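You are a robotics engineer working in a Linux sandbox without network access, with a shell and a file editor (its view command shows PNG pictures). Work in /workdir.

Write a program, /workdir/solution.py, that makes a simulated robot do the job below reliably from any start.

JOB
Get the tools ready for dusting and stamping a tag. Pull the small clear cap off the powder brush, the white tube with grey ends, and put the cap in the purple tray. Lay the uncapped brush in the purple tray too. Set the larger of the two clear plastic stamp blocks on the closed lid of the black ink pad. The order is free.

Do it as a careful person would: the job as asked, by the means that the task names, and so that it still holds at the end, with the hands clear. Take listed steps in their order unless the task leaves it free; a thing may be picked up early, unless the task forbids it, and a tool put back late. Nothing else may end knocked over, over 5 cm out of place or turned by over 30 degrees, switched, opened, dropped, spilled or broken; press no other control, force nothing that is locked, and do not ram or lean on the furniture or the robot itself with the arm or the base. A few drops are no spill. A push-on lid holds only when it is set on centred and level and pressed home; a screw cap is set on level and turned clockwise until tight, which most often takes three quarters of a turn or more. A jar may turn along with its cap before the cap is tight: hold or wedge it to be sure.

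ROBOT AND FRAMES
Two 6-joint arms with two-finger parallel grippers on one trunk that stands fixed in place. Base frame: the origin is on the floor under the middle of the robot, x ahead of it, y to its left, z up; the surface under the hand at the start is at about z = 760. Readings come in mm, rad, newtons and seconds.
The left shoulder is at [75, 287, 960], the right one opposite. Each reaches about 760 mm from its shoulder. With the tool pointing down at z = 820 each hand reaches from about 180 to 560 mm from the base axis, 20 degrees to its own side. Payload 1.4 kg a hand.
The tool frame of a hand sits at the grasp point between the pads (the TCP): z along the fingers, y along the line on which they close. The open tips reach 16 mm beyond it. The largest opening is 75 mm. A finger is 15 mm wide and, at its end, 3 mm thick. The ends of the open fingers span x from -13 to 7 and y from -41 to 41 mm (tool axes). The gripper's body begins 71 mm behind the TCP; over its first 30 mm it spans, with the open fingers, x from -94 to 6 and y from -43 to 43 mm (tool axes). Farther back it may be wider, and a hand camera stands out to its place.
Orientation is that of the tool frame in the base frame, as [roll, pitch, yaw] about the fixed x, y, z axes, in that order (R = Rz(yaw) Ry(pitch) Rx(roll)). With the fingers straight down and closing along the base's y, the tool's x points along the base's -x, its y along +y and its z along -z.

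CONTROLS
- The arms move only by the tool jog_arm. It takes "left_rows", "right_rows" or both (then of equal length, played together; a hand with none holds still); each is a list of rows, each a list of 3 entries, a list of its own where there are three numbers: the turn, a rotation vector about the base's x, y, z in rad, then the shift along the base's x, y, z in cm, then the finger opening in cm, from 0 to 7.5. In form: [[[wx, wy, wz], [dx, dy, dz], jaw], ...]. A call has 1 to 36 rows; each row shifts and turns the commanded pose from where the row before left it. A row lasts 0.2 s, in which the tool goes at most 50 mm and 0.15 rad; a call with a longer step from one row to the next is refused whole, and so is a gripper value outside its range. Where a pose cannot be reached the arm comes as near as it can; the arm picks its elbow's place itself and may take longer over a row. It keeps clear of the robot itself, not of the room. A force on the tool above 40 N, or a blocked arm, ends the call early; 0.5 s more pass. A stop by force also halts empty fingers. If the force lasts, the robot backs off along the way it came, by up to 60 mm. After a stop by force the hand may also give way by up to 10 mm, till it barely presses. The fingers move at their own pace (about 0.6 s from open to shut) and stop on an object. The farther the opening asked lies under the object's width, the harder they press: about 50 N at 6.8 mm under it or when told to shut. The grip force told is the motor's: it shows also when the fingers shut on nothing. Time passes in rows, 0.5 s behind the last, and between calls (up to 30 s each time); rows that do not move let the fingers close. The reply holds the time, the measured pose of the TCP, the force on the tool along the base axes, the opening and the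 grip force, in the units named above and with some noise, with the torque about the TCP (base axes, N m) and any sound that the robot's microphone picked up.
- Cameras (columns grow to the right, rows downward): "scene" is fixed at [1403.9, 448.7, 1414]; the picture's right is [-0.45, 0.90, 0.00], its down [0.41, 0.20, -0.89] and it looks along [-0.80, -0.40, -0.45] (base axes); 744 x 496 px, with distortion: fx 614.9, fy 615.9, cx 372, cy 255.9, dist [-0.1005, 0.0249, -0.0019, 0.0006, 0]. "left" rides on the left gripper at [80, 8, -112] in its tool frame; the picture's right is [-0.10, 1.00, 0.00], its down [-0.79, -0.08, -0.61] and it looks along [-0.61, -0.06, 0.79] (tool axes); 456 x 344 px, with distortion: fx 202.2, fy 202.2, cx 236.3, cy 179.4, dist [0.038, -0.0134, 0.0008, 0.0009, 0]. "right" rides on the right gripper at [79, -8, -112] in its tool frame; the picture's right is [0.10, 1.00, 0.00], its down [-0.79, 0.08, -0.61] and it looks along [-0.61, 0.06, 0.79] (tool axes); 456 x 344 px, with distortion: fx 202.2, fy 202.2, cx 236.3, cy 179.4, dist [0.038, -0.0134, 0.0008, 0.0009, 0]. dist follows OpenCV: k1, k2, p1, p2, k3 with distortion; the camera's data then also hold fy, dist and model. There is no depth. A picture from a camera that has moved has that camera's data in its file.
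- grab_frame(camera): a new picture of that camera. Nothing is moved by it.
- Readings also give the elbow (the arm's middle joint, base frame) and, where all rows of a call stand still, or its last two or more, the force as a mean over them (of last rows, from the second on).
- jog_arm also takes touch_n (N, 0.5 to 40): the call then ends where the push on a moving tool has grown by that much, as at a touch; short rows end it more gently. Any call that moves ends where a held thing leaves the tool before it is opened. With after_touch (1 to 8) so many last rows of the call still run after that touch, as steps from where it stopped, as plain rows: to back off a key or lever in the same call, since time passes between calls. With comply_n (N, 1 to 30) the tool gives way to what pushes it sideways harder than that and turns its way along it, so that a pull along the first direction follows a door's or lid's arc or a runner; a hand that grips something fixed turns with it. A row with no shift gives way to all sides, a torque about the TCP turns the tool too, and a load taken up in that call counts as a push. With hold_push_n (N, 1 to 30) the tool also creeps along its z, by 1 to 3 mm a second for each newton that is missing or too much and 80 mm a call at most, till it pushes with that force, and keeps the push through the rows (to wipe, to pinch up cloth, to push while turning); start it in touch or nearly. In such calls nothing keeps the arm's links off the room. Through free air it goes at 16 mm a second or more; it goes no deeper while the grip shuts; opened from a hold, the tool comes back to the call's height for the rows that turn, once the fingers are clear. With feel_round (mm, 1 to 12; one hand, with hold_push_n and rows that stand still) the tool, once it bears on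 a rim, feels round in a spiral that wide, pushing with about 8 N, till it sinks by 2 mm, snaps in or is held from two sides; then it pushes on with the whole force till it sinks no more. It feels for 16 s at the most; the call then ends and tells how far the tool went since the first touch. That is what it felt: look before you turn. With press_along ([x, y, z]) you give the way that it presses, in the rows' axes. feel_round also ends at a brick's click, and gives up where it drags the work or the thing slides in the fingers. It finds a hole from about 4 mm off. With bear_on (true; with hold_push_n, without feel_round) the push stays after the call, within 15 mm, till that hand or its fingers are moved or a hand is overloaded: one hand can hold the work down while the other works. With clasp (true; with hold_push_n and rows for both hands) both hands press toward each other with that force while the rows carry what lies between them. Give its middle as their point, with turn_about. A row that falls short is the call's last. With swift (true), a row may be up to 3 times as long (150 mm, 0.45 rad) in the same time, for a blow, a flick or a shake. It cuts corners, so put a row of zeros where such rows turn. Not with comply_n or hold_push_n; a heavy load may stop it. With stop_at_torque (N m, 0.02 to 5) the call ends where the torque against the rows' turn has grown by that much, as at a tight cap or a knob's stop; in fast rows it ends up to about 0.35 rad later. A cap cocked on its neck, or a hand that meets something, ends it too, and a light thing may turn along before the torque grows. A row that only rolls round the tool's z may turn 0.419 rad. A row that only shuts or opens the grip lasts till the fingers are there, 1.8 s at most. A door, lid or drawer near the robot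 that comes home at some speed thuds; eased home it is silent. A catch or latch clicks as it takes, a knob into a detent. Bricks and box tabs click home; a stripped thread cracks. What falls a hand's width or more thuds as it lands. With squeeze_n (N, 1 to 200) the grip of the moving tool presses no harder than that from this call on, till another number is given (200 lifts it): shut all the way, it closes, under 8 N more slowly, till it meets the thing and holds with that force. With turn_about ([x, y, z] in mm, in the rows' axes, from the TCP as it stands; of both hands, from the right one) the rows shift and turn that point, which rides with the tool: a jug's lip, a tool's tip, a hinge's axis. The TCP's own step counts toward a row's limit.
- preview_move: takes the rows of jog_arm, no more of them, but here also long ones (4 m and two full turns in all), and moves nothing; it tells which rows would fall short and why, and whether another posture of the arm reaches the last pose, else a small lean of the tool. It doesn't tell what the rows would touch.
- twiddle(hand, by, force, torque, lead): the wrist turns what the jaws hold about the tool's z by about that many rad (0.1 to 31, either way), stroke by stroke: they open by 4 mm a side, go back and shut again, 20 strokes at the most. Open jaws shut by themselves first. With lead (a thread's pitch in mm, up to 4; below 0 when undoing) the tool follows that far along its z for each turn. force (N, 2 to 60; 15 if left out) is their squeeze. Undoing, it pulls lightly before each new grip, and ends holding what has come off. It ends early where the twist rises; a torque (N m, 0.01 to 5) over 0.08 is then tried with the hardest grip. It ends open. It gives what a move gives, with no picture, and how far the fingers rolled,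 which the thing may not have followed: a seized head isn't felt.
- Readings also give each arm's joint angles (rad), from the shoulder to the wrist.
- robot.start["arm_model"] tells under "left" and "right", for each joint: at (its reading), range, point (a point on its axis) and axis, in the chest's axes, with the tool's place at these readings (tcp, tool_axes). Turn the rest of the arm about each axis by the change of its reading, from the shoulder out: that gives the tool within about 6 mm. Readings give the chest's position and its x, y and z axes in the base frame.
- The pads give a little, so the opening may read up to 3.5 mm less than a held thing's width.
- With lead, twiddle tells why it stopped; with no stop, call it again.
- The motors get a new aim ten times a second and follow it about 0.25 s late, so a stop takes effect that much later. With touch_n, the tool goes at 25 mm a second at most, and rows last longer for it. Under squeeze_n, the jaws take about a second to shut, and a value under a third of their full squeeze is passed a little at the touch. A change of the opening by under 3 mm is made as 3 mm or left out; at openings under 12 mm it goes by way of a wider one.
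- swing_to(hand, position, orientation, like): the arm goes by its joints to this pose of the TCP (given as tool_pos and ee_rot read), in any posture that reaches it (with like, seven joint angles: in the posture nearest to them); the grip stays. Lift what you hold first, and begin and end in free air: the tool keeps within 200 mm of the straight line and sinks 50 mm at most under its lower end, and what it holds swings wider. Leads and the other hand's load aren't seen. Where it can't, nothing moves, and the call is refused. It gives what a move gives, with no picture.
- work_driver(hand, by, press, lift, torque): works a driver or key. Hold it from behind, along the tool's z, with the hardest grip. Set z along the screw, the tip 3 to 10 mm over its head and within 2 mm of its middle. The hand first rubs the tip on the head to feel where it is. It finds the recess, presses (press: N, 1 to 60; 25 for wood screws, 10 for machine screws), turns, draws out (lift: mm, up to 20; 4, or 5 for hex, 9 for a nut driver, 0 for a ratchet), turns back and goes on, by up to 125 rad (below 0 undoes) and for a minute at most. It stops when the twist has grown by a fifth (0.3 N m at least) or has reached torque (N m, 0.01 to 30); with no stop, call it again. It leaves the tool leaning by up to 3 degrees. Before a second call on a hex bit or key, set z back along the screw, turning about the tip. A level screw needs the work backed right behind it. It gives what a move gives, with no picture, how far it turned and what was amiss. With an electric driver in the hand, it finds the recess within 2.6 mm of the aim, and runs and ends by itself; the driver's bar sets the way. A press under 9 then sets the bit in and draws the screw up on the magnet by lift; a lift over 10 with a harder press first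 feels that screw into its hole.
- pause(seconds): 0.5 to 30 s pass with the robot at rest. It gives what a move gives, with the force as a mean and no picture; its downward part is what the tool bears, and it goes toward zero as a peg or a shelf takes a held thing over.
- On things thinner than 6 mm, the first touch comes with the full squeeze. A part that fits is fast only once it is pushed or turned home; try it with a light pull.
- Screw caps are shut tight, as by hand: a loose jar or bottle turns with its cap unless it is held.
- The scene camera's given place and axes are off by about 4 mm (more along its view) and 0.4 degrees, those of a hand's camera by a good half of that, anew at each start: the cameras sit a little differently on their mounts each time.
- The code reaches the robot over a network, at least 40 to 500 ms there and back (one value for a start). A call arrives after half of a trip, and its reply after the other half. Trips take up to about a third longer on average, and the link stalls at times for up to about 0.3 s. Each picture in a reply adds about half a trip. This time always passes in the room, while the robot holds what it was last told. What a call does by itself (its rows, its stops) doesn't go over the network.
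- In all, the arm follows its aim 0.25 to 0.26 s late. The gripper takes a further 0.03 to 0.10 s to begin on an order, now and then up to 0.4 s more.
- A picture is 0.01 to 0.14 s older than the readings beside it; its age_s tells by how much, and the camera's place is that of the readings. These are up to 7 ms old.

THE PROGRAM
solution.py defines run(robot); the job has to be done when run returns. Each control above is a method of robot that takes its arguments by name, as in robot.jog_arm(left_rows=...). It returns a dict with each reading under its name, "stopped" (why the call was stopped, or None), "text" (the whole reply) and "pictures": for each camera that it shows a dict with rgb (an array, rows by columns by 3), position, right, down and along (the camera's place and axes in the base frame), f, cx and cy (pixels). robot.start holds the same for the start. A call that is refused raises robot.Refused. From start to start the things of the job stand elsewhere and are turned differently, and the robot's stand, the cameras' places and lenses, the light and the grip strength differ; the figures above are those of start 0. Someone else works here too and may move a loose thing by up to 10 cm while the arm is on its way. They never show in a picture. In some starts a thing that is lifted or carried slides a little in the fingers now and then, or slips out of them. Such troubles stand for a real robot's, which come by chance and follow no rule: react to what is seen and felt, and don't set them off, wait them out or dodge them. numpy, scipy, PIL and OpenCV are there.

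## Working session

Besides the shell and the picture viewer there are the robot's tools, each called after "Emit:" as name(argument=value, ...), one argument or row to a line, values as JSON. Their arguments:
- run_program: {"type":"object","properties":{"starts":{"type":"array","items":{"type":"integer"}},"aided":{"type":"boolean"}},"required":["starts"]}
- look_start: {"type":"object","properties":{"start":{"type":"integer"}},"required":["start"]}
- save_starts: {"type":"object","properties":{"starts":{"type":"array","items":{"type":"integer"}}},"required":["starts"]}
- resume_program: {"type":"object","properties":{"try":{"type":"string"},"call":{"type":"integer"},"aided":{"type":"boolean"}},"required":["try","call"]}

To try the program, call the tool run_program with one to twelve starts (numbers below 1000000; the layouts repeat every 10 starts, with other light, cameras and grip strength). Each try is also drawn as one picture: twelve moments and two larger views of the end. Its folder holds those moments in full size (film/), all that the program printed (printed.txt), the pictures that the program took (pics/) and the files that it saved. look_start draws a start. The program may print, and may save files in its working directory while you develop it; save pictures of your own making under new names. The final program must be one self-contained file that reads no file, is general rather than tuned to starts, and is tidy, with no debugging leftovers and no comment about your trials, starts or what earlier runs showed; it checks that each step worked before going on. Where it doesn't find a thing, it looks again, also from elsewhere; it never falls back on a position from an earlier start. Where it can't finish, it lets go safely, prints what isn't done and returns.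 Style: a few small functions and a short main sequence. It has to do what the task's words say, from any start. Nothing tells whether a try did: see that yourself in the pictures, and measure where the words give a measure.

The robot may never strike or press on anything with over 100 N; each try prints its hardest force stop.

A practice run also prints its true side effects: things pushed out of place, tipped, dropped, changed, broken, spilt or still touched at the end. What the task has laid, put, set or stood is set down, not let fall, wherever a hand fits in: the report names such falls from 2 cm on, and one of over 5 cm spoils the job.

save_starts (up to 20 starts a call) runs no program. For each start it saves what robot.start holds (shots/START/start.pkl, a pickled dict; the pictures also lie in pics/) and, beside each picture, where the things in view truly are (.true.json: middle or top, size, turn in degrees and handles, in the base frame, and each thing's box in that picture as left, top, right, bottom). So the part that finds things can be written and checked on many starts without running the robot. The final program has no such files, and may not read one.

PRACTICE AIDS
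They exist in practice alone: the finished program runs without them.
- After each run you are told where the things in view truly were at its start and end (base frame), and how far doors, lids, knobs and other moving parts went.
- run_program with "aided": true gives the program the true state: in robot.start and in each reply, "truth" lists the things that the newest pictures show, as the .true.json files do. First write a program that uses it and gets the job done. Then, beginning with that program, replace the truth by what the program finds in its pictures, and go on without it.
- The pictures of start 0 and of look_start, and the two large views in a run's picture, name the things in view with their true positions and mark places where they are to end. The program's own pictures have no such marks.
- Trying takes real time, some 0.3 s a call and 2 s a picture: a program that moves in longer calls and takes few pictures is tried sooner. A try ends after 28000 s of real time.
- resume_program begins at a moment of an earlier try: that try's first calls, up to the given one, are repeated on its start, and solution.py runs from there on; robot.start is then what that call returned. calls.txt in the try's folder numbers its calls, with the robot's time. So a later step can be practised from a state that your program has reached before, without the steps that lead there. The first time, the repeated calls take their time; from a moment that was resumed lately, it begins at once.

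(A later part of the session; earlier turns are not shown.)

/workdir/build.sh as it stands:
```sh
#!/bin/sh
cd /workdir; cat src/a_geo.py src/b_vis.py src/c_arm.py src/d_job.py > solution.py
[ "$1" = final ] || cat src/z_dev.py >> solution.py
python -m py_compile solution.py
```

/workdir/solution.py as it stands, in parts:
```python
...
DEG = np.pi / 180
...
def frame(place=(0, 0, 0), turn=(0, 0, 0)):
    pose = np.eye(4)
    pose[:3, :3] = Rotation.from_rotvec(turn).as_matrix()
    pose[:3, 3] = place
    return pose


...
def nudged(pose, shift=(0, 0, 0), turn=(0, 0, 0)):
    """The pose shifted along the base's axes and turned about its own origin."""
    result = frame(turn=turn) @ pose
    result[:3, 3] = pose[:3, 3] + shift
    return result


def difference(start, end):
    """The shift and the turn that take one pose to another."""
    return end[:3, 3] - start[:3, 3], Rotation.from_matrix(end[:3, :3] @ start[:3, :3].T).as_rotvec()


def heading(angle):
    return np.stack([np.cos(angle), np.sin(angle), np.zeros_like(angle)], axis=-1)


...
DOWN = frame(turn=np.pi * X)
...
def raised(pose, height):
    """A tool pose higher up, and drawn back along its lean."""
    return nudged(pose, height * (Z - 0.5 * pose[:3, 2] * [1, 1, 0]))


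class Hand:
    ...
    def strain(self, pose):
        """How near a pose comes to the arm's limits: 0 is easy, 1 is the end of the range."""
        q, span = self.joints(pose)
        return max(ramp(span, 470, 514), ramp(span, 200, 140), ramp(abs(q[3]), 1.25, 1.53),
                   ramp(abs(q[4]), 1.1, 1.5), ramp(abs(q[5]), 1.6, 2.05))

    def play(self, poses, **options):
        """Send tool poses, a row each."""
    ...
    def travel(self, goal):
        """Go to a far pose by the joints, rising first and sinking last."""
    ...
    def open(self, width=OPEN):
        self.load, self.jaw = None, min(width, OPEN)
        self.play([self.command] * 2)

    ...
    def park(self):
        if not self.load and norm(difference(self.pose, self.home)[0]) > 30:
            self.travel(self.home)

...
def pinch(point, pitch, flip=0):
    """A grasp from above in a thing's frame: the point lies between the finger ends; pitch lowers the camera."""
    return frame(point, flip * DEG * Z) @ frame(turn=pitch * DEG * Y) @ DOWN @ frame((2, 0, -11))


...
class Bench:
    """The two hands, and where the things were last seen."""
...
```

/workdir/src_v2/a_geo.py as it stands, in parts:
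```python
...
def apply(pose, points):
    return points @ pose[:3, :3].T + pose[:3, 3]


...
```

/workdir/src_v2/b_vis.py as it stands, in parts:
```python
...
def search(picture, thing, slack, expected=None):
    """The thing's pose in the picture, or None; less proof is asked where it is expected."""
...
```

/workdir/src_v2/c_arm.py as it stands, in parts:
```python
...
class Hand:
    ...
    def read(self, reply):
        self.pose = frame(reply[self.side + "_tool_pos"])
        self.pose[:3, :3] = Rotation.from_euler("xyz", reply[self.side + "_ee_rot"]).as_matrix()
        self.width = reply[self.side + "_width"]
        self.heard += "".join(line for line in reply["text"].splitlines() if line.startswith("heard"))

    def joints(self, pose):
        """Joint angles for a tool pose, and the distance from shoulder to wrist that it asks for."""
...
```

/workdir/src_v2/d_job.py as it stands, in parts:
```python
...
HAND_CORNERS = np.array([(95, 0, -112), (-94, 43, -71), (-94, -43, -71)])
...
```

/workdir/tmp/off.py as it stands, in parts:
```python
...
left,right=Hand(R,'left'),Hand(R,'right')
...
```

View /workdir/start0/pics/000_scene.png

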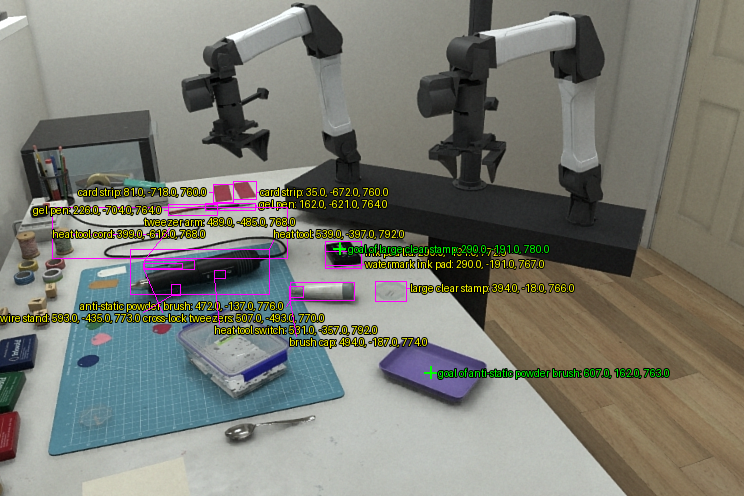

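```bash
cd /workdir && ls runs | tr '\n' ' '; echo; ls tmp | tr '\n' ' '; echo; cat tmp/off.py tmp/show.py tmp/sumr.py; cat shots/0/pics/*scene.true.json | head -80
```

```text
002_start0 003_start0 003_start1 003_start4 003_start5 003_start7 003_start8 005_start0 006_start0 007_start0 008_start0 008_start1 008_start2 009_start0 010_start1 011_start11 011_start12 011_start13 011_start14 011_start15 011_start16 011_start17 011_start18 012_start7 
ana.py ana2.py b.png base.py data.py geo.py h.png h2.png kin.py m0.png m1.png m2.png mont.py off.py s.png show.py sumr.py t1.py true.pkl truecam.py tv.py 
import sys, pickle, os; sys.path.insert(0,'/workdir/tmp')
exec(open('/workdir/src/a_geo.py').read()+open('/workdir/src/b_vis.py').read()+open('/workdir/src/c_arm.py').read()+open('/workdir/src/d_job.py').read())
np.set_printoptions(precision=2, suppress=True, linewidth=160)
class R: start=pickle.load(open('/workdir/shots/0/start.pkl','rb'))
left,right=Hand(R,'left'),Hand(R,'right')
from mont import mont
def draw(p,items,k=1,crop=None,txt=''):
    im=cv2.cvtColor(p.data['rgb'],cv2.COLOR_RGB2BGR)
    if crop is None: x0=y0=0
    else:
        x0,y0=[int(max(0,min(c-crop/2,m-crop))) for c,m in zip(p.project(items[0][1][:3,3]),im.shape[1::-1])]; im=im[y0:y0+crop,x0:x0+crop]
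    im=cv2.resize(im,None,fx=k,fy=k,interpolation=cv2.INTER_CUBIC)
    for (th,pose),col in zip(items,[(0,0,255),(0,200,0),(255,0,0),(0,200,255)]):
        pts=np.concatenate([e_.points for e_ in th.edges(apply(inv(pose),p.eye))])
        for u in p.project(apply(pose,pts)): cv2.circle(im,(int(round((u[0]-x0+.5)*k-.5)),int(round((u[1]-y0+.5)*k-.5))),int(k>2),col,-1)
    cv2.putText(im,txt,(3,12),0,0.45,(0,0,255),1)
    return im
def log(run): return pickle.load(open(f'/workdir/runs/{run}/log.pkl','rb'))
"""python tmp/show.py RUN first last [cols] [out] : pictures of a run with the last fit of each thing drawn"""
import sys, pickle, os; sys.path.insert(0,'/workdir/tmp')
exec(open('/workdir/src/a_geo.py').read()+open('/workdir/src/b_vis.py').read())
from mont import mont
L=pickle.load(open(f'/workdir/runs/{sys.argv[1]}/log.pkl','rb'))
idx=eval(sys.argv[2]) if len(sys.argv)>2 else range(len(L))
cols=int(sys.argv[3]) if len(sys.argv)>3 else 4
sc=float(sys.argv[5]) if len(sys.argv)>5 else 1
ims=[]
for i in idx:
    e=L[i]; p=Picture(e['data']); im=cv2.cvtColor(e['data']['rgb'],cv2.COLOR_RGB2BGR)
    k=sc*456/im.shape[1] if len(idx)>1 else sc
    im=cv2.resize(im,None,fx=k,fy=k,interpolation=cv2.INTER_CUBIC)
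    best={}
    for n,g,pose,s in e.get('result',e['fits']):
        if pose is not None: best[n]=(pose,s)
    txt=f"{i} {e['cam']} {e['tag'][-28:]}"
    for j,(n,(pose,s)) in enumerate(best.items()):
        th=globals()[n]()
        pts=np.concatenate([e_.points for e_ in th.edges(apply(inv(pose),p.eye))])
        for u in p.project(apply(pose,pts)): cv2.circle(im,(int(round((u[0]+.5)*k-.5)),int(round((u[1]+.5)*k-.5))),0,(0,0,255),-1)
        cv2.putText(im,f"{n} {s:.2f}",(3,28+14*j),0,0.45,(0,0,255),1)
    cv2.putText(im,txt,(3,12),0,0.45,(255,0,0),1)
    ims.append(im)
out=sys.argv[4] if len(sys.argv)>4 else 'm0'
cv2.imwrite(f'/workdir/tmp/{out}.png',mont(ims,cols)); print(len(L))
"""python tmp/sumr.py NNN : the notable lines of each run's notes"""
import sys,glob,re
for d in sorted(glob.glob(f'/workdir/runs/{sys.argv[1]}_start*'),key=lambda d:int(d.split('start')[-1])):
    N=open(d+'/notes.txt').read().splitlines(); print('==',d.split('/')[-1],N[-1].split(']')[0])
    for l in N:
        m=re.search(r'(search|refit) \w+ .* (\d\.\d\d) ?(\[.*\])?',l)
        big=m and m.group(3) and max(abs(float(x)) for x in m.group(3).strip('[]').split())>(38 if 'refit left' in l else 28 if 'search' in l else 8)
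        if 'STOP' in l: print('  ',re.sub(r'; the commanded pose.*? one','',l)[:130], re.findall(r"\(\[([^\]]*)\], \[[^\]]*\], ([\d.]+)",l))
        elif ('SETBACK' in l and 'stopped' not in l) or 'thud' in l or big or (m and float(m.group(2))<float(sys.argv[2] if len(sys.argv)>2 else .55)): print('  ',l[:150])
    print('   grips',[l.split()[-1] for l in N if ' grip ' in l],'touch',[(l.split()[-1].strip('[]'),max(float(x) for x in re.findall(r', (-?[\d.]+)\)',l))) for l in N if ' touch ' in l])
{"time_s": 0.0, "things": [{"name": "anti-static powder brush", "centre": [472.0, -137.0, 776.0], "size": [37.0, 37.0, 131.0], "yaw": -143.0, "tilt": 93, "foot_top_z": [751.0, 801.0], "box": [290, 282, 354, 300]}, {"name": "powder tray", "top": [607.0, 162.0, 763.0], "size": [130.0, 84.0], "yaw": 84.0}, {"name": "large clear stamp", "centre": [394.0, -18.0, 766.0], "size": [65.0, 65.0, 13.0], "yaw": 178.0, "tilt": 0, "foot_top_z": [760.0, 773.0], "box": [375, 281, 406, 301]}, {"name": "ink pad lid", "centre": [290.0, -191.0, 772.0], "size": [94.0, 65.0, 11.0], "yaw": -135.0, "tilt": 0, "foot_top_z": [766.0, 777.0], "box": [325, 241, 361, 265]}, {"name": "gel pen", "centre": [162.0, -621.0, 764.0], "size": [9.0, 12.0, 137.0], "yaw": -137.0, "tilt": 90, "foot_top_z": [757.0, 770.0], "box": [205, 203, 255, 210]}, {"name": "heat tool cord", "centre": [399.0, -616.0, 768.0], "corners": [[497.0, -935.0, 824.0], [404.0, -304.0, 788.0], [292.0, -363.0, 763.0], [497.0, -935.0, 824.0]], "top_z": 824.0, "box": [52, 207, 287, 258]}, {"name": "tweezer arm", "centre": [489.0, -485.0, 768.0], "moves": "turns", "axis": [0.0, 0.0, 1.0], "pivot": [460.0, -441.0, 768.0], "now": -0.0, "shut_open": [0.0, 4.0], "box": [144, 260, 194, 269]}, {"name": "cross-lock tweezers", "centre": [507.0, -493.0, 770.0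], "size": [164.0, 14.0, 14.0], "yaw": -51.0, "tilt": 0, "foot_top_z": [763.0, 776.0], "box": [143, 263, 182, 268]}, {"name": "gel pen", "centre": [226.0, -704.0, 764.0], "size": [9.0, 12.0, 137.0], "yaw": -128.0, "tilt": 90, "foot_top_z": [757.0, 770.0], "box": [168, 204, 217, 215]}, {"name": "heat tool", "centre": [539.0, -397.0, 792.0], "size": [300.0, 56.0, 56.0], "yaw": -35.0, "tilt": 0, "foot_top_z": [763.0, 821.0], "box": [130, 249, 269, 294]}, {"name": "watermark ink pad", "centre": [290.0, -191.0, 767.0], "size": [94.0, 65.0, 14.0], "yaw": -135.0, "tilt": 0, "foot_top_z": [760.0, 774.0], "box": [325, 251, 361, 268]}, {"name": "heat tool switch", "centre": [531.0, -357.0, 792.0], "moves": "turns", "axis": [0.01, 0.0, -1.0], "pivot": [531.0, -357.0, 792.0], "now": -0.0, "shut_open": [0.0, -22.0], "box": [214, 270, 225, 278]}, {"name": "card strip", "centre": [35.0, -672.0, 760.0], "size": [140.0, 48.0, 0.0], "yaw": -132.0, "tilt": 0, "foot_top_z": [760.0, 760.0], "box": [233, 181, 256, 199]}, {"name": "card strip", "centre": [81.0, -718.0, 760.0], "size": [140.0, 48.0, 0.0], "yaw": -137.0, "tilt": 0, "foot_top_z": [760.0, 760.0], "box": [213, 184, 233, 202]}, {"name": "wire stand", "centre": [593.0, -435.0, 773.0], "moves": "turns", "axis": [-0.57, -0.82, 0.0], "pivot": [597.0, -438.0, 792.0], "now": -0.0, "shut_open": [0.0, 62.0], "box": [171, 284, 180, 295]}, {"name": "brush cap", "centre": [494.0, -187.0, 774.0], "size": [22.0, 22.0, 28.0], "yaw": -143.0, "tilt": 93, "foot_top_z": [760.0, 787.0], "box": [289, 286, 303, 297]}]}
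```

```bash
cd /workdir && cat runs/011_start17/notes.txt | head -30 | cut -c1-220; python - <<'E'
import json
for s in range(10):
    T=json.load(open([f for f in __import__('glob').glob(f'shots/{s}/pics/*scene.true.json')][0]))['things']
    print(s,[(t['name'].split()[-1],t.get('centre',t.get('top'))[:2],t['yaw']) for t in T if t['name'] in('anti-static powder brush','powder tray','large clear stamp','ink pad lid') or 'small' in t['name']])
E
cat > tmp/probe.py <<'E'

def run(robot):
    import pickle
    out = dict(prev=[], lag=[])
    bench = Bench(robot); r, l = bench.right, bench.left
    r.travel(frame((300, -150, 900), np.pi * Z) @ DOWN)
    shown = 0
    for x, y in (215, -130), (237, -130), (260, -130), (237, -20), (237, 80):
        for yaw in range(0, 360, 30):
            for pitch in (10, 25, 40):
                tool = frame((x, y, 766.5), yaw * DEG * Z) @ pinch((0, 0, 2), pitch)
                if r.strain(tool) >= 1 or r.strain(raised(tool, 75)) >= 1: continue
                rows = [[t.tolist(), (s / 10).tolist(), 7.5] for s, t in map(difference, [r.command, raised(tool, 75)], [raised(tool, 75), tool])]
                rep = robot.preview_move(right_rows=rows)
                out['prev'].append((x, y, yaw, pitch, tool, {k: v for k, v in rep.items() if k != 'pictures'}))
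    pickle.dump(out, open('probe.pkl', 'wb'))
    r.park()
    for far in (250, 350, 450, 520, 570, 600):
        for pitch in (10, 35):
            pose = frame(l.shoulder * [1, 1, 0] + far * heading(-10 * DEG) + 830 * Z, np.pi * Z) @ frame(turn=np.pi * Z) @ pinch((0, 0, 0), pitch, 180)
            for cand in (pose, frame(pose[:3, 3]) @ pinch((0, 0, 0), pitch, 0)):
                try:
                    l.travel(cand)
                except Setback as s:
                    continue
                base = l.command
                seq = []
                for dz in (0, 5, 10, 15, 20, 25, 30, 40, 35, 30, 25, 20, 15, 10, 0):
                    l.play([nudged(base, dz * Z)])
                    seq.append((l.command, l.pose))
                out['lag'].append((far, pitch, seq))
                pickle.dump(out, open('probe.pkl', 'wb'))
    l.park()
E
./build.sh final; cat tmp/probe.py >> solution.py
```

```text
[3 t8 p0] search scene large stamp [ 240. -142.  766.] 0.81 
[3 t8 p0] search scene ink pad [ 331. -224.  768.] 0.96 
[3 t8 p0] search scene brush [ 519. -156.  776.] 0.58 
[3 t8 p0] search scene tray [655.  89. 774.] 0.80 
[6 t16 p1] search right large stamp [ 239. -134.  762.] 0.88 [-1.1  8.5 -4.5]
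[8 t19 p2] search right large stamp [ 236. -133.  761.] 0.92 [-3.7  0.7 -1.4]
[11 t23 p3] search right large stamp [ 243. -134.  764.] 0.87 [ 7.4 -0.8  3.2]
[21 t33 p4] SETBACK the right hand missed the large stamp set_stamp/pick/_grip2/grip
[21 t33 p4] grip right large stamp 8.7
[30 t47 p5] search right large stamp None 0.00 
[32 t53 p6] search scene large stamp [ 226. -118.  766.] 0.64 
[34 t58 p7] search right large stamp [ 224. -108.  757.] 0.60 [-1.9 10.1 -9.8]
[39 t63 p8] search right large stamp [ 225. -109.  756.] 0.59 [ 1.6 -1.1 -0.3]
[44 t67 p9] search right large stamp [ 226. -111.  757.] 0.59 [ 0.6 -1.1  0.1]
[55 t89 p10] SETBACK the right hand missed the large stamp set_stamp/pick/_grip2/grip
[55 t89 p10] grip right large stamp 0.0
[64 t101 p11] search right large stamp [ 223. -111.  758.] 0.61 
[66 t104 p12] search right large stamp [ 223. -111.  762.] 0.58 [ 0.1 -0.4 -4.2]
[71 t108 p13] search right large stamp [ 223. -110.  762.] 0.43 [-0.1  1.3 -0.5]
[76 t114 p14] search right large stamp [ 223. -107.  755.] 0.63 [-0.   2.5 -6.4]
[87 t134 p15] SETBACK the right hand missed the large stamp set_stamp/pick/_grip2/grip
[87 t134 p15] grip right large stamp 0.0
[96 t144 p16] search right large stamp None 0.00 
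[98 t146 p17] search scene large stamp [ 227. -120.  766.] 0.72 
[101 t148 p18] search right large stamp None 0.00 
[101 t148 p18] SETBACK the large stamp is not where it was set_stamp/pick/approach/see
[104 t150 p19] search right large stamp None 0.00 
[106 t151 p20] search scene large stamp [ 226. -120.  766.] 0.73 
[109 t154 p21] search right large stamp None 0.00 
[109 t154 p21] SETBACK the large stamp is not where it was set_stamp/pick/approach/see
0 [('brush', [472.0, -137.0], -143.0), ('tray', [607.0, 162.0], 84.0), ('stamp', [394.0, -18.0], 178.0), ('lid', [290.0, -191.0], -135.0)]
1 [('brush', [542.0, -137.0], -143.0), ('tray', [682.0, 103.0], 21.0), ('stamp', [257.0, -128.0], -96.0), ('lid', [361.0, -191.0], -135.0)]
2 [('brush', [542.0, -137.0], -143.0), ('tray', [636.0, 232.0], 42.0), ('stamp', [397.0, -76.0], 100.0), ('lid', [361.0, -191.0], -135.0)]
3 [('brush', [472.0, -137.0], -143.0), ('tray', [532.0, 168.0], -21.0), ('stamp', [369.0, 47.0], -142.0), ('lid', [290.0, -191.0], -135.0), ('tray', [532.0, 168.0], -21.0)]
4 [('brush', [542.0, -66.0], -143.0), ('tray', [662.0, 228.0], 59.0), ('stamp', [392.0, 82.0], 131.0), ('lid', [361.0, -120.0], -135.0)]
5 [('brush', [472.0, -66.0], -143.0), ('tray', [540.0, 130.0], 162.0), ('stamp', [267.0, 26.0], -31.0), ('lid', [290.0, -120.0], -135.0), ('tray', [540.0, 130.0], 162.0)]
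6 [('brush', [507.0, -102.0], -143.0), ('tray', [589.0, 244.0], -159.0), ('stamp', [366.0, 47.0], 91.0), ('lid', [325.0, -155.0], -135.0), ('tray', [589.0, 244.0], -159.0)]
7 [('brush', [507.0, -173.0], -143.0), ('tray', [655.0, 92.0], -116.0), ('stamp', [237.0, -139.0], 121.0), ('lid', [325.0, -226.0], -135.0), ('tray', [655.0, 92.0], -116.0)]
8 [('brush', [507.0, -102.0], -143.0), ('tray', [517.0, 173.0], 125.0), ('stamp', [254.0, -90.0], -107.0), ('lid', [325.0, -156.0], -135.0), ('tray', [517.0, 173.0], 125.0)]
9 [('brush', [472.0, -137.0], -143.0), ('tray', [626.0, 128.0], -145.0), ('stamp', [386.0, 28.0], 72.0), ('lid', [290.0, -191.0], -135.0), ('tray', [626.0, 128.0], -145.0)]
```

Emit:
run_program(
  starts=[7],
)

```text
start 7: the program ran to its end; ended at 234 s after 263 calls; force stops 0; side effects: none; picture: runs/013_start7/film.png
truly, at the start (base frame, mm): anti-static powder brush middle [507.0, -173.0, 776.0], turned -143.0 degrees; powder tray top [655.0, 92.0, 763.0], turned -116.0 degrees; large clear stamp middle [237.0, -139.0, 766.0], turned 121.0 degrees; ink pad lid middle [325.0, -226.0, 772.0], turned -135.0 degrees; watermark ink pad middle [325.0, -226.0, 767.0], turned -135.0 degrees; brush cap middle [529.0, -222.0, 774.0], turned -143.0 degrees; heat tool switch middle [566.0, -392.0, 792.0], turned to -0.0 degrees (shut 0.0, open -22.0); heat tool middle [575.0, -432.0, 792.0], turned -35.0 degrees; powder tray middle [655.0, 92.0, 770.0], turned -116.0 degrees; cross-lock tweezers middle [542.0, -528.0, 770.0], turned -51.0 degrees; tweezer arm middle [525.0, -520.0, 768.0], turned to -0.0 degrees (shut 0.0, open 4.0); right powder box latch middle [747.0, -274.0, 811.0], turned to -0.0 degrees (shut 0.0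, open 100.0); wire stand middle [628.0, -470.0, 773.0], turned to -0.0 degrees (shut 0.0, open 62.0); craft mat middle [707.0, -354.0, 761.0], turned -135.0 degrees
truly, at the end (base frame, mm): anti-static powder brush middle [507.0, -173.0, 776.0], turned -143.0 degrees; powder tray top [655.0, 92.0, 763.0], turned -116.0 degrees; large clear stamp middle [237.0, -139.0, 766.0], turned 121.0 degrees; ink pad lid middle [325.0, -226.0, 772.0], turned -135.0 degrees; watermark ink pad middle [325.0, -226.0, 767.0], turned -135.0 degrees; heat tool switch middle [566.0, -392.0, 792.0], turned to -0.0 degrees (shut 0.0, open -22.0); heat tool middle [575.0, -432.0, 792.0], turned -35.0 degrees; gel pen middle [197.0, -656.0, 764.0], turned -137.0 degrees; brush cap middle [529.0, -222.0, 774.0], turned -143.0 degrees; heat tool cord middle [434.0, -651.0, 768.0]; gel pen middle [261.0, -740.0, 764.0], turned -128.0 degrees; wire stand middle [628.0, -470.0, 773.0], turned to -0.0 degrees (shut 0.0, open 62.0); card strip middle [71.0, -707.0, 760.0], turned -132.0 degrees; card strip middle [117.0, -753.0, 760.0], turned -137.0 degrees
truly, parts that move: heat tool switch turns from 0 (shut) to -22 (open) degrees: -0 at the start, -0 to -0 on the way, -0 at the end; tweezer arm turns from 0 (shut) to 4 (open) degrees: -0 at the start, -0 to -0 on the way, -0 at the end; right powder box latch turns from 0 (shut) to 100 (open) degrees: -0 at the start, -0 to -0 on the way, -0 at the end; wire stand turns from 0 (shut) to 62 (open) degrees: -0 at the start, -0 to -0 on the way, -0 at the end; left powder box latch turns from 0 (shut) to 100 (open) degrees: -0 at the start, -0 to -0 on the way, -0 at the end
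```

```bash
cd /workdir && ./build.sh && cat > tmp/a.py <<'E'
exec(open('/workdir/tmp/off.py').read())
P=pickle.load(open('/workdir/runs/013_start7/probe.pkl','rb'))
texts={}
import collections
tab=collections.defaultdict(str)
for x,y,yaw,pitch,tool,rep in P['prev']:
    k=[k for k in rep if 'fall short' in k]
    v=str([rep[i] for i in k])
    texts.setdefault(v[:40],rep['text'])
    tab[x,y,pitch]+=f" {yaw}:{'ok' if 'none' in v.lower() or v in('[]','[[]]') else v[:14]}"
for k,v in list(texts.items())[:5]: print(k,'|',v[:700])
E
python tmp/a.py
```

```text
["row 2 (row 2: the arm would meet the r | right hand would fall short: row 2 (row 2: the arm would meet the robot's body; short by 63.0 mm and 0.0 rad; no clear posture reaches the last pose from here; it does with the tool turned by [-0.122, 0.227, -0.052] rad about the base axes)
[] | every row is in reach
["row 1, 2 (row 1: the arm would meet th | right hand would fall short: row 1, 2 (row 1: the arm would meet the robot's body; short by 8.0 mm and 0.052 rad; no clear posture reaches the last pose from here)
['row 1, 2 (row 1: the arm would meet th | right hand would fall short: row 1, 2 (row 1: the arm would meet the other arm; short by 11.0 mm and 0.07 rad; another posture of the arm reaches the last pose)
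['row 1 (row 1: the arm would meet the o | right hand would fall short: row 1 (row 1: the arm would meet the other arm; short by 4.0 mm and 0.087 rad; another posture of the arm reaches the last pose)
```

```bash
cd /workdir && cat > tmp/a.py <<'E'
exec(open('/workdir/tmp/off.py').read())
import re
P=pickle.load(open('/workdir/runs/013_start7/probe.pkl','rb'))
import collections
tab=collections.defaultdict(str)
for x,y,yaw,pitch,tool,rep in P['prev']:
    t=rep['text']
    m=re.search(r'row 2: the arm would meet the (\w+)[^;]*; short by ([\d.]+)',t)
    c=apply(tool,HAND_CORNERS)[:,0].min()
    tab[x,y,pitch]+=f" {yaw}:{'ok' if not m else m.group(1)[0]+m.group(2)[:-2]}({c:.0f})"
for k,v in tab.items(): print(k,v)
for far,pitch,seq in P['lag']:
    q0=left.joints(seq[0][1])
    print(far,pitch,q0[0].round(2),round(q0[1]))
    print('   z lag',np.array([(p[2,3]-c[2,3]) for c,p in seq]).round(0))
    for j in (1,2,3): print('   q',j,np.degrees([left.joints(p)[0][j]-left.joints(c)[0][j] for c,p in seq]).round(2)[[0,3,5,7,10,12,14]],end='')
    print()
E
python tmp/a.py
```

```text
(215, -130, 10)  120:r63(157) 150:ok(114) 180:ok(98) 210:ok(114) 240:r63(157) 270:r54(172) 300:r59(140) 330:r43(127)
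(215, -130, 25)  150:r71(94) 180:r28(75) 210:r72(94) 240:r77(145) 270:r61(172) 300:r35(153) 330:r20(151)
(215, -130, 40)  150:ok(82) 180:r70(62) 300:r15(169)
(237, -130, 10)  120:ok(179) 150:ok(136) 180:ok(120) 210:ok(136) 240:ok(179) 270:ok(194) 300:r26(162) 330:r26(149)
(237, -130, 25)  120:r40(167) 150:r26(116) 180:r28(97) 210:r26(116) 240:r41(167) 270:ok(194) 300:ok(175)
(237, -130, 40)  150:r65(104) 180:r65(84) 270:ok(194) 300:ok(191)
(260, -130, 10)  120:ok(202) 150:ok(159) 180:ok(143) 210:ok(159) 240:ok(202) 270:ok(217) 300:ok(185) 330:r12(172)
(260, -130, 25)  120:ok(190) 150:r26(139) 180:r28(120) 210:r26(139) 240:ok(190) 270:ok(217) 300:ok(198)
(260, -130, 40)  150:r65(127) 180:r65(107) 270:ok(217) 300:ok(214)
(237, -20, 10)  120:ok(179) 150:ok(136) 180:ok(120) 210:ok(136) 240:ok(179) 270:ok(194) 300:ok(162) 330:ok(149)
(237, -20, 25)  150:r26(116) 180:r26(97) 210:r26(116) 240:r41(167) 270:ok(194) 300:ok(175) 330:ok(173)
(237, -20, 40)  150:r65(104) 180:r65(84) 210:r65(104) 240:r66(160) 270:ok(194) 300:ok(191) 330:ok(200)
(237, 80, 10)  0:ok(161) 150:ok(136) 180:ok(120) 210:ok(136) 240:ok(179) 270:ok(194) 300:ok(162) 330:ok(149)
(237, 80, 25)  150:ok(116) 180:ok(97) 210:ok(116) 240:ok(167) 270:ok(194) 300:ok(175) 330:ok(173)
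(237, 80, 40)  150:ok(104) 180:r65(84) 210:r65(104) 240:r66(160) 270:ok(194) 300:ok(191) 330:ok(200)
250 10 [-0.17  0.06  2.32  0.58  0.03 -0.17] 261
   z lag [ 1. -2. -3. -4. -4. -3. -3. -3.  2.  5.  4.  4.  4.  3.  4.]
   q 1 [ 0.38  0.55  0.35  0.48 -0.4  -0.34 -0.44]   q 2 [-0.65  0.41  0.49  0.18 -0.73 -0.73 -0.58]   q 3 [ 0.62 -0.21 -0.1   0.08  0.78  0.65  0.59]
250 35 [-0.24 -0.31  2.76  0.09  0.14 -0.2 ] 158
   z lag [ 1. -2. -2. -2. -3. -3. -3. -3.  2.  4.  4.  3.  2.  2.  3.]
   q 1 [ 0.27  0.32  0.37  0.   -0.52 -0.06 -0.59]   q 2 [-0.47  0.28  0.35  0.5  -0.5  -0.55 -0.29]   q 3 [ 0.46 -0.23 -0.31 -0.13  0.76  0.46  0.74]
350 10 [-0.17  0.41  1.88  0.68  0.03 -0.16] 352
   z lag [ 1. -1. -4. -6. -5. -5. -5. -5.  0.  3.  5.  4.  4.  4.  5.]
   q 1 [-0.25  0.99  0.82  0.67 -0.4  -0.41 -0.44]   q 2 [ 0.04  0.09  0.16  0.35 -0.59 -0.53 -0.63]   q 3 [ 0.07  0.12  0.15 -0.01  0.49  0.45  0.63]
350 35 [-0.22  0.11  2.4   0.04  0.12 -0.18] 245
   z lag [-0. -2. -5. -5. -5. -5. -5. -4.  2.  5.  4.  4.  3.  5.  4.]
   q 1 [ 0.5   0.75  0.76  0.63 -0.4  -0.28 -0.34]   q 2 [-0.79  0.13  0.09  0.03 -0.4  -0.43 -0.8 ]   q 3 [ 0.92 -0.04 -0.13 -0.04  0.5   0.4   0.95]
450 10 [-0.17  0.76  1.31  0.9   0.03 -0.17] 444
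   z lag [ 4.  3.  0. -2. -3. -6. -6. -8. -3. -2. -2.  2.  3.  6.  7.]
   q 1 [-1.06 -0.12  0.34  0.97  0.32 -0.13 -0.79]   q 2 [ 0.98  0.75  0.84  0.17 -0.17 -0.57 -0.32]   q 3 [-0.34 -0.32 -0.27 -0.16  0.05  0.39  0.27]
450 35 [-0.21  0.44  1.95  0.15  0.12 -0.17] 338
   z lag [-4. -6. -8. -7. -7. -6. -6. -5. -0.  5.  7.  6.  7.  6.  6.]
   q 1 [ 0.84  0.8   0.47  0.45 -0.65 -0.71 -0.69]   q 2 [-0.55  0.27  0.55  0.34 -0.57 -0.51 -0.43]   q 3 [ 0.48 -0.1  -0.18  0.05  0.68  0.68  0.57]
520 10 [-0.17  1.23  0.44  1.3   0.03 -0.17] 514
   z lag [  3.   2.   3.  -1.   2.  -3.   1.  -9. -24. -19. -24. -23. -25. -23. -22.]
   q 1 [-0.23 -3.19 -1.83 -0.96 -4.57 -6.41 -3.02]   q 2 [-0.32  6.56  4.06  3.5  14.57 18.47 11.07]   q 3 [  0.2   -3.32  -2.7   -3.42  -9.14 -11.07  -7.36]
520 35 [-0.2   0.69  1.62  0.24  0.12 -0.17] 399
   z lag [-21. -23. -24. -25. -25. -26. -26. -26. -21. -16. -12.  -9. -10.  -9. -10.]
   q 1 [1.89 1.57 1.56 1.35 0.33 0.04 0.11]   q 2 [1.65 3.02 3.16 3.59 2.58 2.56 2.45]   q 3 [-2.48 -3.35 -3.48 -3.71 -3.19 -3.05 -3.01]
570 35 [-0.2   0.86  1.28  0.38  0.12 -0.17] 447
   z lag [-12. -12. -16. -19. -23. -26. -27. -26. -21. -14. -11.  -8.  -6.  -8.  -8.]
   q 1 [-0.59  0.46  1.04  0.46 -0.15 -0.39 -0.23]   q 2 [4.17 3.6  3.89 4.71 3.02 2.53 2.62]   q 3 [-4.21 -3.87 -3.93 -4.05 -3.1  -2.95 -2.97]
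600 35 [-0.2   1.    1.02  0.51  0.12 -0.17] 478
   z lag [-11. -14. -14. -18. -23. -23. -28. -29. -24. -21. -20. -18. -16. -14. -10.]
   q 1 [-0.96 -0.41  0.01 -0.07 -0.33 -0.63 -1.2 ]   q 2 [4.55 4.87 5.12 6.39 5.01 4.88 4.82]   q 3 [-4.28 -4.39 -4.54 -5.2  -4.26 -4.18 -4.24]
```

```bash
cd /workdir && ls runs/013_start7; sed -n '1,2p;205,225p' runs/013_start7/calls.txt | cut -c1-300; grep -h -i "short" runs/01[13]*/calls.txt | head
```

```text
calls.txt
film
film.png
pics
printed.txt
probe.pkl
solution.py
1 2.3 s jog_arm
2 2.6 s preview_move
205 164.5 s jog_arm
206 165.5 s jog_arm
207 166.5 s jog_arm
208 167.8 s jog_arm
209 168.8 s jog_arm
210 169.9 s jog_arm
211 170.9 s jog_arm
212 171.9 s jog_arm
213 172.9 s jog_arm
214 173.9 s jog_arm
215 178.5 s jog_arm
216 179.5 s jog_arm
217 180.5 s jog_arm
218 181.5 s jog_arm
219 182.5 s jog_arm
220 183.5 s jog_arm
221 184.6 s jog_arm
222 185.6 s jog_arm
223 186.6 s jog_arm
224 187.6 s jog_arm
225 188.6 s jog_arm
```

```bash
cd /workdir && cat > tmp/probe.py <<'E'

def run(robot):
    import pickle
    bench = Bench(robot); r, l = bench.right, bench.left
    jog = robot.jog_arm
    class S:
        Refused = robot.Refused
        def jog_arm(self, **k):
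            rep = jog(**k); self.last = rep; return rep
    l.robot = r.robot = s = S()
    def show(tag, h):
        print(tag, 'lag', difference(h.command, h.pose)[0].round(1), np.degrees(difference(h.command, h.pose)[1]).round(1), 'span', round(h.joints(h.command)[1]), [k for k in s.last if 'left' not in k and 'right' not in k or 'short' in k], '|', [t for t in s.last['text'].splitlines() if 'short' in t or 'reach' in t or 'command' in t])
    pose = frame(l.shoulder * [1, 1, 0] + 490 * heading(-10 * DEG) + 830 * Z) @ pinch((0, 0, 0), 10, 0)
    l.travel(pose); show('start', l); print(s.last['text'])
    for i in range(5):
        l.play([nudged(l.command, 10 * X)]); show('out', l)
    print(s.last['text'])
    for i in range(5):
        l.play([nudged(l.command, -12 * X)]); show('in', l)
    l.play([nudged(l.command, 20 * X), nudged(l.command, 50 * X), nudged(l.command, 80 * X), nudged(l.command, 40 * X), l.command]); show('out and in', l)
    print(s.last['text'])
    l.park()
    tool = frame((237, -20, 850), 180 * DEG * Z) @ pinch((0, 0, 2), 40)
    r.travel(raised(tool, 60)); show('chest', r)
    for i in range(6):
        r.play([nudged(r.command, -15 * Z)]); show('down', r)
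    print(s.last['text'])
    for i in range(2):
        r.play([nudged(r.command, 45 * Z)]); show('up', r)
E
./build.sh final; cat tmp/probe.py >> solution.py
```

```text
(no output)
```

Emit:
run_program(
  starts=[4],
  aided=true,
)

```text
start 4: the program crashed; ended at 0 s after 0 calls; force stops 0; side effects: none; picture: runs/014_start4/film.png
truly, at the start (base frame, mm): anti-static powder brush middle [542.0, -66.0, 776.0], turned -143.0 degrees; powder tray top [662.0, 228.0, 763.0], turned 59.0 degrees; large clear stamp middle [392.0, 82.0, 766.0], turned 131.0 degrees; ink pad lid middle [361.0, -120.0, 772.0], turned -135.0 degrees; gel pen middle [233.0, -550.0, 764.0], turned -137.0 degrees; gel pen middle [296.0, -634.0, 764.0], turned -128.0 degrees; heat tool cord middle [470.0, -545.0, 768.0]; card strip middle [106.0, -601.0, 760.0], turned -132.0 degrees; card strip middle [152.0, -647.0, 760.0], turned -137.0 degrees; watermark ink pad middle [361.0, -120.0, 767.0], turned -135.0 degrees; tweezer arm middle [560.0, -414.0, 768.0], turned to -0.0 degrees (shut 0.0, open 4.0); cross-lock tweezers middle [577.0, -422.0, 770.0], turned -51.0 degrees; punch lever middle [318.0, -785.0, 818.0], turned to -0.0 degrees (shut 0.0, open 18.0); heat tool middle [610.0, -326.0, 792.0], turned -35.0 degrees; heat tool switch middle [602.0, -286.0, 792.0], turned to -0.0 degrees (shut 0.0, open -22.0); circle punch middle [317.0, -784.0, 785.0], turned 135.0 degrees
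truly, at the end (base frame, mm): anti-static powder brush middle [542.0, -66.0, 776.0], turned -143.0 degrees; powder tray top [662.0, 228.0, 763.0], turned 59.0 degrees; large clear stamp middle [392.0, 82.0, 766.0], turned 131.0 degrees; ink pad lid middle [361.0, -120.0, 772.0], turned -135.0 degrees; gel pen middle [233.0, -550.0, 764.0], turned -137.0 degrees; gel pen middle [296.0, -634.0, 764.0], turned -128.0 degrees; heat tool cord middle [470.0, -545.0, 768.0]; card strip middle [106.0, -601.0, 760.0], turned -132.0 degrees; card strip middle [152.0, -647.0, 760.0], turned -137.0 degrees; watermark ink pad middle [361.0, -120.0, 767.0], turned -135.0 degrees; tweezer arm middle [560.0, -414.0, 768.0], turned to -0.0 degrees (shut 0.0, open 4.0); cross-lock tweezers middle [577.0, -422.0, 770.0], turned -51.0 degrees; punch lever middle [318.0, -785.0, 818.0], turned to -0.0 degrees (shut 0.0, open 18.0); heat tool middle [610.0, -326.0, 792.0], turned -35.0 degrees; heat tool switch middle [602.0, -286.0, 792.0], turned to -0.0 degrees (shut 0.0, open -22.0); circle punch middle [317.0, -784.0, 785.0], turned 135.0 degrees
truly, parts that move: tweezer arm turns from 0 (shut) to 4 (open) degrees: -0 at the start, -0 to -0 on the way, -0 at the end; punch lever turns from 0 (shut) to 18 (open) degrees: -0 at the start, -0 to -0 on the way, -0 at the end; heat tool switch turns from 0 (shut) to -22 (open) degrees: -0 at the start, -0 to -0 on the way, -0 at the end
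Traceback (most recent call last):
  File "solution.py", line 808, in run
    l.travel(pose); show('start', l); print(s.last['text'])
    ~~~~~~~~^^^^^^
  File "solution.py", line 441, in travel
    raise Setback(f"the {self.side} hand cannot reach there")
<run_path>.Setback: the left hand cannot reach there
```

```bash
cd /workdir && ./build.sh; cat runs/014_start4/printed.txt | cut -c1-420
```

```text
Traceback (most recent call last):
  File "solution.py", line 808, in run
    l.travel(pose); show('start', l); print(s.last['text'])
    ~~~~~~~~^^^^^^
  File "solution.py", line 441, in travel
    raise Setback(f"the {self.side} hand cannot reach there")
<run_path>.Setback: the left hand cannot reach there
```

```bash
cd /workdir && sed -i 's/+ 490 \* heading/+ 470 * heading/; s/nudged(l.command, 10 \* X)/nudged(l.command, 14 * X)/; s/nudged(l.command, -12 \* X)/nudged(l.command, -14 * X)/' tmp/probe.py && python - <<'E'
exec(open('/workdir/tmp/off.py').read())
l=left
pose = frame(l.shoulder * [1, 1, 0] + 470 * heading(-10 * DEG) + 830 * Z) @ pinch((0, 0, 0), 10, 0)
print(l.strain(pose), l.joints(pose)); r=right
tool = frame((237, -20, 850), 180 * DEG * Z) @ pinch((0, 0, 2), 40); print(r.strain(raised(tool,60)), r.joints(raised(tool,60)))
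E
./build.sh final; cat tmp/probe.py >> solution.py
```

```text
1.0 (array([-0.18,  0.88,  1.1 ,  1.33, -0.03,  2.97]), np.float64(469.14852987377657))
0.0 (array([ 1.31,  0.05,  2.07,  0.81, -0.67,  1.23]), np.float64(315.6609957972365))
```

```bash
cd /workdir && sed -i 's/pinch((0, 0, 0), 10, 0)/pinch((0, 0, 0), 10, 180)/' tmp/probe.py; ./build.sh final; cat tmp/probe.py >> solution.py
```

```text
(no output)
```

Emit:
run_program(
  starts=[4],
  aided=true,
)

```text
start 4: the program ran to its end; ended at 28 s after 22 calls; force stops 0; side effects: none; picture: runs/015_start4/film.png
truly, at the start (base frame, mm): anti-static powder brush middle [542.0, -66.0, 776.0], turned -143.0 degrees; powder tray top [662.0, 228.0, 763.0], turned 59.0 degrees; large clear stamp middle [392.0, 82.0, 766.0], turned 131.0 degrees; ink pad lid middle [361.0, -120.0, 772.0], turned -135.0 degrees; gel pen middle [233.0, -550.0, 764.0], turned -137.0 degrees; gel pen middle [296.0, -634.0, 764.0], turned -128.0 degrees; heat tool cord middle [470.0, -545.0, 768.0]; card strip middle [106.0, -601.0, 760.0], turned -132.0 degrees; card strip middle [152.0, -647.0, 760.0], turned -137.0 degrees; watermark ink pad middle [361.0, -120.0, 767.0], turned -135.0 degrees; tweezer arm middle [560.0, -414.0, 768.0], turned to -0.0 degrees (shut 0.0, open 4.0); cross-lock tweezers middle [577.0, -422.0, 770.0], turned -51.0 degrees; punch lever middle [318.0, -785.0, 818.0], turned to -0.0 degrees (shut 0.0, open 18.0); heat tool middle [610.0, -326.0, 792.0], turned -35.0 degrees; heat tool switch middle [602.0, -286.0, 792.0], turned to -0.0 degrees (shut 0.0, open -22.0); circle punch middle [317.0, -784.0, 785.0], turned 135.0 degrees
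truly, at the end (base frame, mm): anti-static powder brush middle [542.0, -66.0, 776.0], turned -143.0 degrees; powder tray top [662.0, 228.0, 763.0], turned 59.0 degrees; large clear stamp middle [392.0, 82.0, 766.0], turned 131.0 degrees; ink pad lid middle [361.0, -120.0, 772.0], turned -135.0 degrees; powder tray middle [662.0, 228.0, 770.0], turned 59.0 degrees; watermark ink pad middle [361.0, -120.0, 767.0], turned -135.0 degrees; brush cap middle [565.0, -116.0, 774.0], turned -143.0 degrees; left powder box latch middle [841.0, 8.0, 811.0], turned to -0.0 degrees (shut 0.0, open 100.0); powder box lid middle [812.0, -80.0, 815.0], turned -108.0 degrees; embossing powder box middle [812.0, -80.0, 789.0], turned -108.0 degrees; teaspoon middle [912.0, 64.0, 767.0], turned -43.0 degrees; right powder box latch middle [782.0, -168.0, 811.0], turned to -0.0 degrees (shut 0.0, open 100.0)
truly, parts that move: tweezer arm turns from 0 (shut) to 4 (open) degrees: -0 at the start, -0 to -0 on the way, -0 at the end; punch lever turns from 0 (shut) to 18 (open) degrees: -0 at the start, -0 to -0 on the way, -0 at the end; heat tool switch turns from 0 (shut) to -22 (open) degrees: -0 at the start, -0 to -0 on the way, -0 at the end; left powder box latch turns from 0 (shut) to 100 (open) degrees: -0 at the start, -0 to -0 on the way, -0 at the end; right powder box latch turns from 0 (shut) to 100 (open) degrees: -0 at the start, -0 to -0 on the way, -0 at the end
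5, 1.351, 1.585, -0.489]
right_elbow: [98.0, -319.9, 1223.1]
left joints allow a turn about the tool's z of: [0.524, -0.175]
chest position: [-0.1, 0.0, 960.1]
chest axes: [[1.0, 0.0, 0.0], [0.0, 1.0, 0.0], [0.0, 0.0, 1.0]]
chest lag [-0.3 -0.4 -0.6] [-0.5  0.6  0.1] span 314 ['stopped', 'text', 'clock', 'chest position', 'chest axes', 'truth', 'pictures'] | []
down lag [-0.9  0.7  4.1] [0.5 0.3 0. ] span 306 ['stopped', 'text', 'clock', 'chest position', 'chest axes', 'truth', 'pictures'] | []
down lag [-0.9  0.9  3.5] [ 0.4  0.3 -0. ] span 298 ['stopped', 'text', 'clock', 'chest position', 'chest axes', 'truth', 'pictures'] | []
down lag [-1.1  1.1  3.1] [ 0.3  0.4 -0. ] span 290 ['stopped', 'text', 'clock', 'chest position', 'chest axes', 'truth', 'pictures'] | []
down lag [-1.3  1.3  2.4] [ 0.4  0.4 -0.1] span 283 ['stopped', 'text', 'clock', 'chest position', 'chest axes', 'truth', 'pictures'] | []
down lag [-0.6  2.3  1.8] [ 0.6  0.3 -0.1] span 277 ['stopped', 'text', 'clock', 'chest position', 'chest axes', 'truth', 'pictures'] | []
down lag [ 0.1  3.1 12.6] [ 0.6  0.3 -0.1] span 271 ['stopped', 'text', 'clock', 'chest position', 'chest axes', 'truth', 'pictures'] | ["right hand out of reach, approached as far as the arm can: row 1 (row 1: the arm would meet the robot's body; short by 9.0 mm and 0.0 rad)"]
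clock: 26.4
left_tool_pos: [574.9, 218.2, 841.1]
left_ee_rot: [-3.14, 0.183, -3.138]
left_contact_force: [-0.1, -0.3, 1.1]
left_torque: [-0.01, 0.06, 0.05]
left_width: 75.0
left_grasp_force: 0.1
left_joint angles: [0.154, 1.314, 0.0, 0.262, 1.384, 1.597, 0.154]
left_elbow: [332.0, 258.0, 1026.8]
right_tool_pos: [208.5, -17.4, 839.7]
right_ee_rot: [3.131, 0.695, 3.131]
right_contact_force: [-1.5, 0.2, 2.3]
right_torque: [-0.03, 0.02, -0.03]
right_width: 75.0
right_grasp_force: 0.0
right_joint angles: [1.309, 0.202, 0.0, 2.25, 0.471, 2.236, 1.239]
right_elbow: [79.0, -229.2, 1219.0]
right hand out of reach, approached as far as the arm can: row 1 (row 1: the arm would meet the robot's body; short by 9.0 mm and 0.0 rad)
right joints allow a turn about the tool's z of: [0.175, -0.175]
chest position: [-0.1, 0.0, 960.1]
chest axes: [[1.0, 0.0, 0.0], [0.0, 1.0, 0.0], [0.0, 0.0, 1.0]]
up lag [-1.4 -2.7  5.1] [-0.6  0.6  0. ] span 290 ['stopped', 'text', 'clock', 'chest position', 'chest axes', 'truth', 'pictures'] | []
up lag [-1.7 -3.2  4.4] [-0.8  0.7  0.1] span 314 ['stopped', 'text', 'clock', 'chest position', 'chest axes', 'truth', 'pictures'] | []
```

```bash
cd /workdir && ./build.sh; cat runs/015_start4/printed.txt | cut -c1-420 | grep -v '^right\|^chest ' 
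```

```text
start lag [-2.  -1.5  5.5] [-0.4  0.   0.1] span 466 ['stopped', 'text', 'clock', 'chest position', 'chest axes', 'truth', 'pictures'] | []
clock: 3.4
left_tool_pos: [519.0, 218.8, 842.5]
left_ee_rot: [-3.138, 0.174, -3.14]
left_contact_force: [-11.6, 1.8, -1.0]
left_torque: [0.01, 0.01, 0.05]
left_width: 75.0
left_grasp_force: 0.0
left_joint angles: [0.169, 0.857, 0.0, 1.14, 0.974, 1.597, 0.168]
left_elbow: [276.1, 263.0, 1133.1]
left joints allow a turn about the tool's z of: [2.269, -1.92]
out lag [-0.2 -2.7  5.9] [-0.4 -0.5  0.1] span 479 ['stopped', 'text', 'clock', 'chest position', 'chest axes', 'truth', 'pictures'] | []
out lag [-0.6 -2.6  5.5] [-0.4 -0.5  0.1] span 492 ['stopped', 'text', 'clock', 'chest position', 'chest axes', 'truth', 'pictures'] | []
out lag [ 0.1 -2.4  6.5] [-0.4 -0.6  0.1] span 506 ['stopped', 'text', 'clock', 'chest position', 'chest axes', 'truth', 'pictures'] | []
out lag [-1.  -2.7  6. ] [-0.4 -1.   0.1] span 519 ['stopped', 'text', 'clock', 'chest position', 'chest axes', 'truth', 'pictures'] | []
out lag [-15.7  -2.4   7.1] [-0.4 -0.9  0.1] span 533 ['stopped', 'text', 'clock', 'chest position', 'chest axes', 'truth', 'pictures'] | ["left hand out of reach, approached as far as the arm can: row 1 (row 1: the arm can't take that pose from this posture; short by 16.0 mm and 0.0 rad)"]
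clock: 7.6
left_tool_pos: [575.3, 217.9, 844.1]
left_ee_rot: [-3.138, 0.191, -3.14]
left_contact_force: [-6.2, 0.1, 0.5]
left_torque: [-0.04, -0.07, 0.05]
left_width: 75.0
left_grasp_force: 0.1
left_joint angles: [0.154, 1.269, 0.0, 0.342, 1.34, 1.597, 0.154]
left_elbow: [329.1, 258.1, 1037.9]
left hand out of reach, approached as far as the arm can: row 1 (row 1: the arm can't take that pose from this posture; short by 16.0 mm and 0.0 rad)
left joints allow a turn about the tool's z of: [0.524, -0.175]
in lag [-21.8  -0.4  -9.5] [0.1 2.1 0.1] span 519 ['stopped', 'text', 'clock', 'chest position', 'chest axes', 'truth', 'pictures'] | []
in lag [-17.5   0.1  -6.2] [-0.1  1.1  0. ] span 506 ['stopped', 'text', 'clock', 'chest position', 'chest axes', 'truth', 'pictures'] | []
in lag [-17.7   1.8  -5.3] [-0.1  1.  -0.1] span 492 ['stopped', 'text', 'clock', 'chest position', 'chest axes', 'truth', 'pictures'] | []
in lag [-17.5   2.1  -4.9] [-0.1  1.  -0.1] span 479 ['stopped', 'text', 'clock', 'chest position', 'chest axes', 'truth', 'pictures'] | []
in lag [-16.7   1.8  -4.5] [-0.2  1.  -0.1] span 466 ['stopped', 'text', 'clock', 'chest position', 'chest axes', 'truth', 'pictures'] | []
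out and in lag [52.4 -2.5  1.5] [-0.3 -0.1  0.2] span 466 ['stopped', 'text', 'clock', 'chest position', 'chest axes', 'truth', 'pictures'] | ["left hand out of reach, approached as far as the arm can: row 3 (row 3: the arm can't take that pose from this posture; short by 12.0 mm and 0.0 rad)"]
clock: 13.0
left_tool_pos: [573.4, 217.8, 838.5]
left_ee_rot: [-3.14, 0.176, -3.14]
left_contact_force: [-5.5, 0.0, -0.5]
left_torque: [-0.05, -0.04, 0.02]
left_width: 75.0
left_grasp_force: 0.1
left_joint angles: [0.154, 1.29, 0.0, 0.323, 1.354, 1.597, 0.154]
left_elbow: [330.0, 258.1, 1033.1]
left hand out of reach, approached as far as the arm can: row 3 (row 3: the arm can't take that pose from this posture; short by 12.0 mm and 0.0 rad)
left joints allow a turn about the tool's z of: [0.524, -0.175]
down lag [-0.9  0.7  4.1] [0.5 0.3 0. ] span 306 ['stopped', 'text', 'clock', 'chest position', 'chest axes', 'truth', 'pictures'] | []
down lag [-0.9  0.9  3.5] [ 0.4  0.3 -0. ] span 298 ['stopped', 'text', 'clock', 'chest position', 'chest axes', 'truth', 'pictures'] | []
down lag [-1.1  1.1  3.1] [ 0.3  0.4 -0. ] span 290 ['stopped', 'text', 'clock', 'chest position', 'chest axes', 'truth', 'pictures'] | []
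down lag [-1.3  1.3  2.4] [ 0.4  0.4 -0.1] span 283 ['stopped', 'text', 'clock', 'chest position', 'chest axes', 'truth', 'pictures'] | []
down lag [-0.6  2.3  1.8] [ 0.6  0.3 -0.1] span 277 ['stopped', 'text', 'clock', 'chest position', 'chest axes', 'truth', 'pictures'] | []
down lag [ 0.1  3.1 12.6] [ 0.6  0.3 -0.1] span 271 ['stopped', 'text', 'clock', 'chest position', 'chest axes', 'truth', 'pictures'] | ["right hand out of reach, approached as far as the arm can: row 1 (row 1: the arm would meet the robot's body; short by 9.0 mm and 0.0 rad)"]
clock: 26.4
left_tool_pos: [574.9, 218.2, 841.1]
left_ee_rot: [-3.14, 0.183, -3.138]
left_contact_force: [-0.1, -0.3, 1.1]
left_torque: [-0.01, 0.06, 0.05]
left_width: 75.0
left_grasp_force: 0.1
left_joint angles: [0.154, 1.314, 0.0, 0.262, 1.384, 1.597, 0.154]
left_elbow: [332.0, 258.0, 1026.8]
up lag [-1.4 -2.7  5.1] [-0.6  0.6  0. ] span 290 ['stopped', 'text', 'clock', 'chest position', 'chest axes', 'truth', 'pictures'] | []
up lag [-1.7 -3.2  4.4] [-0.8  0.7  0.1] span 314 ['stopped', 'text', 'clock', 'chest position', 'chest axes', 'truth', 'pictures'] | []
```

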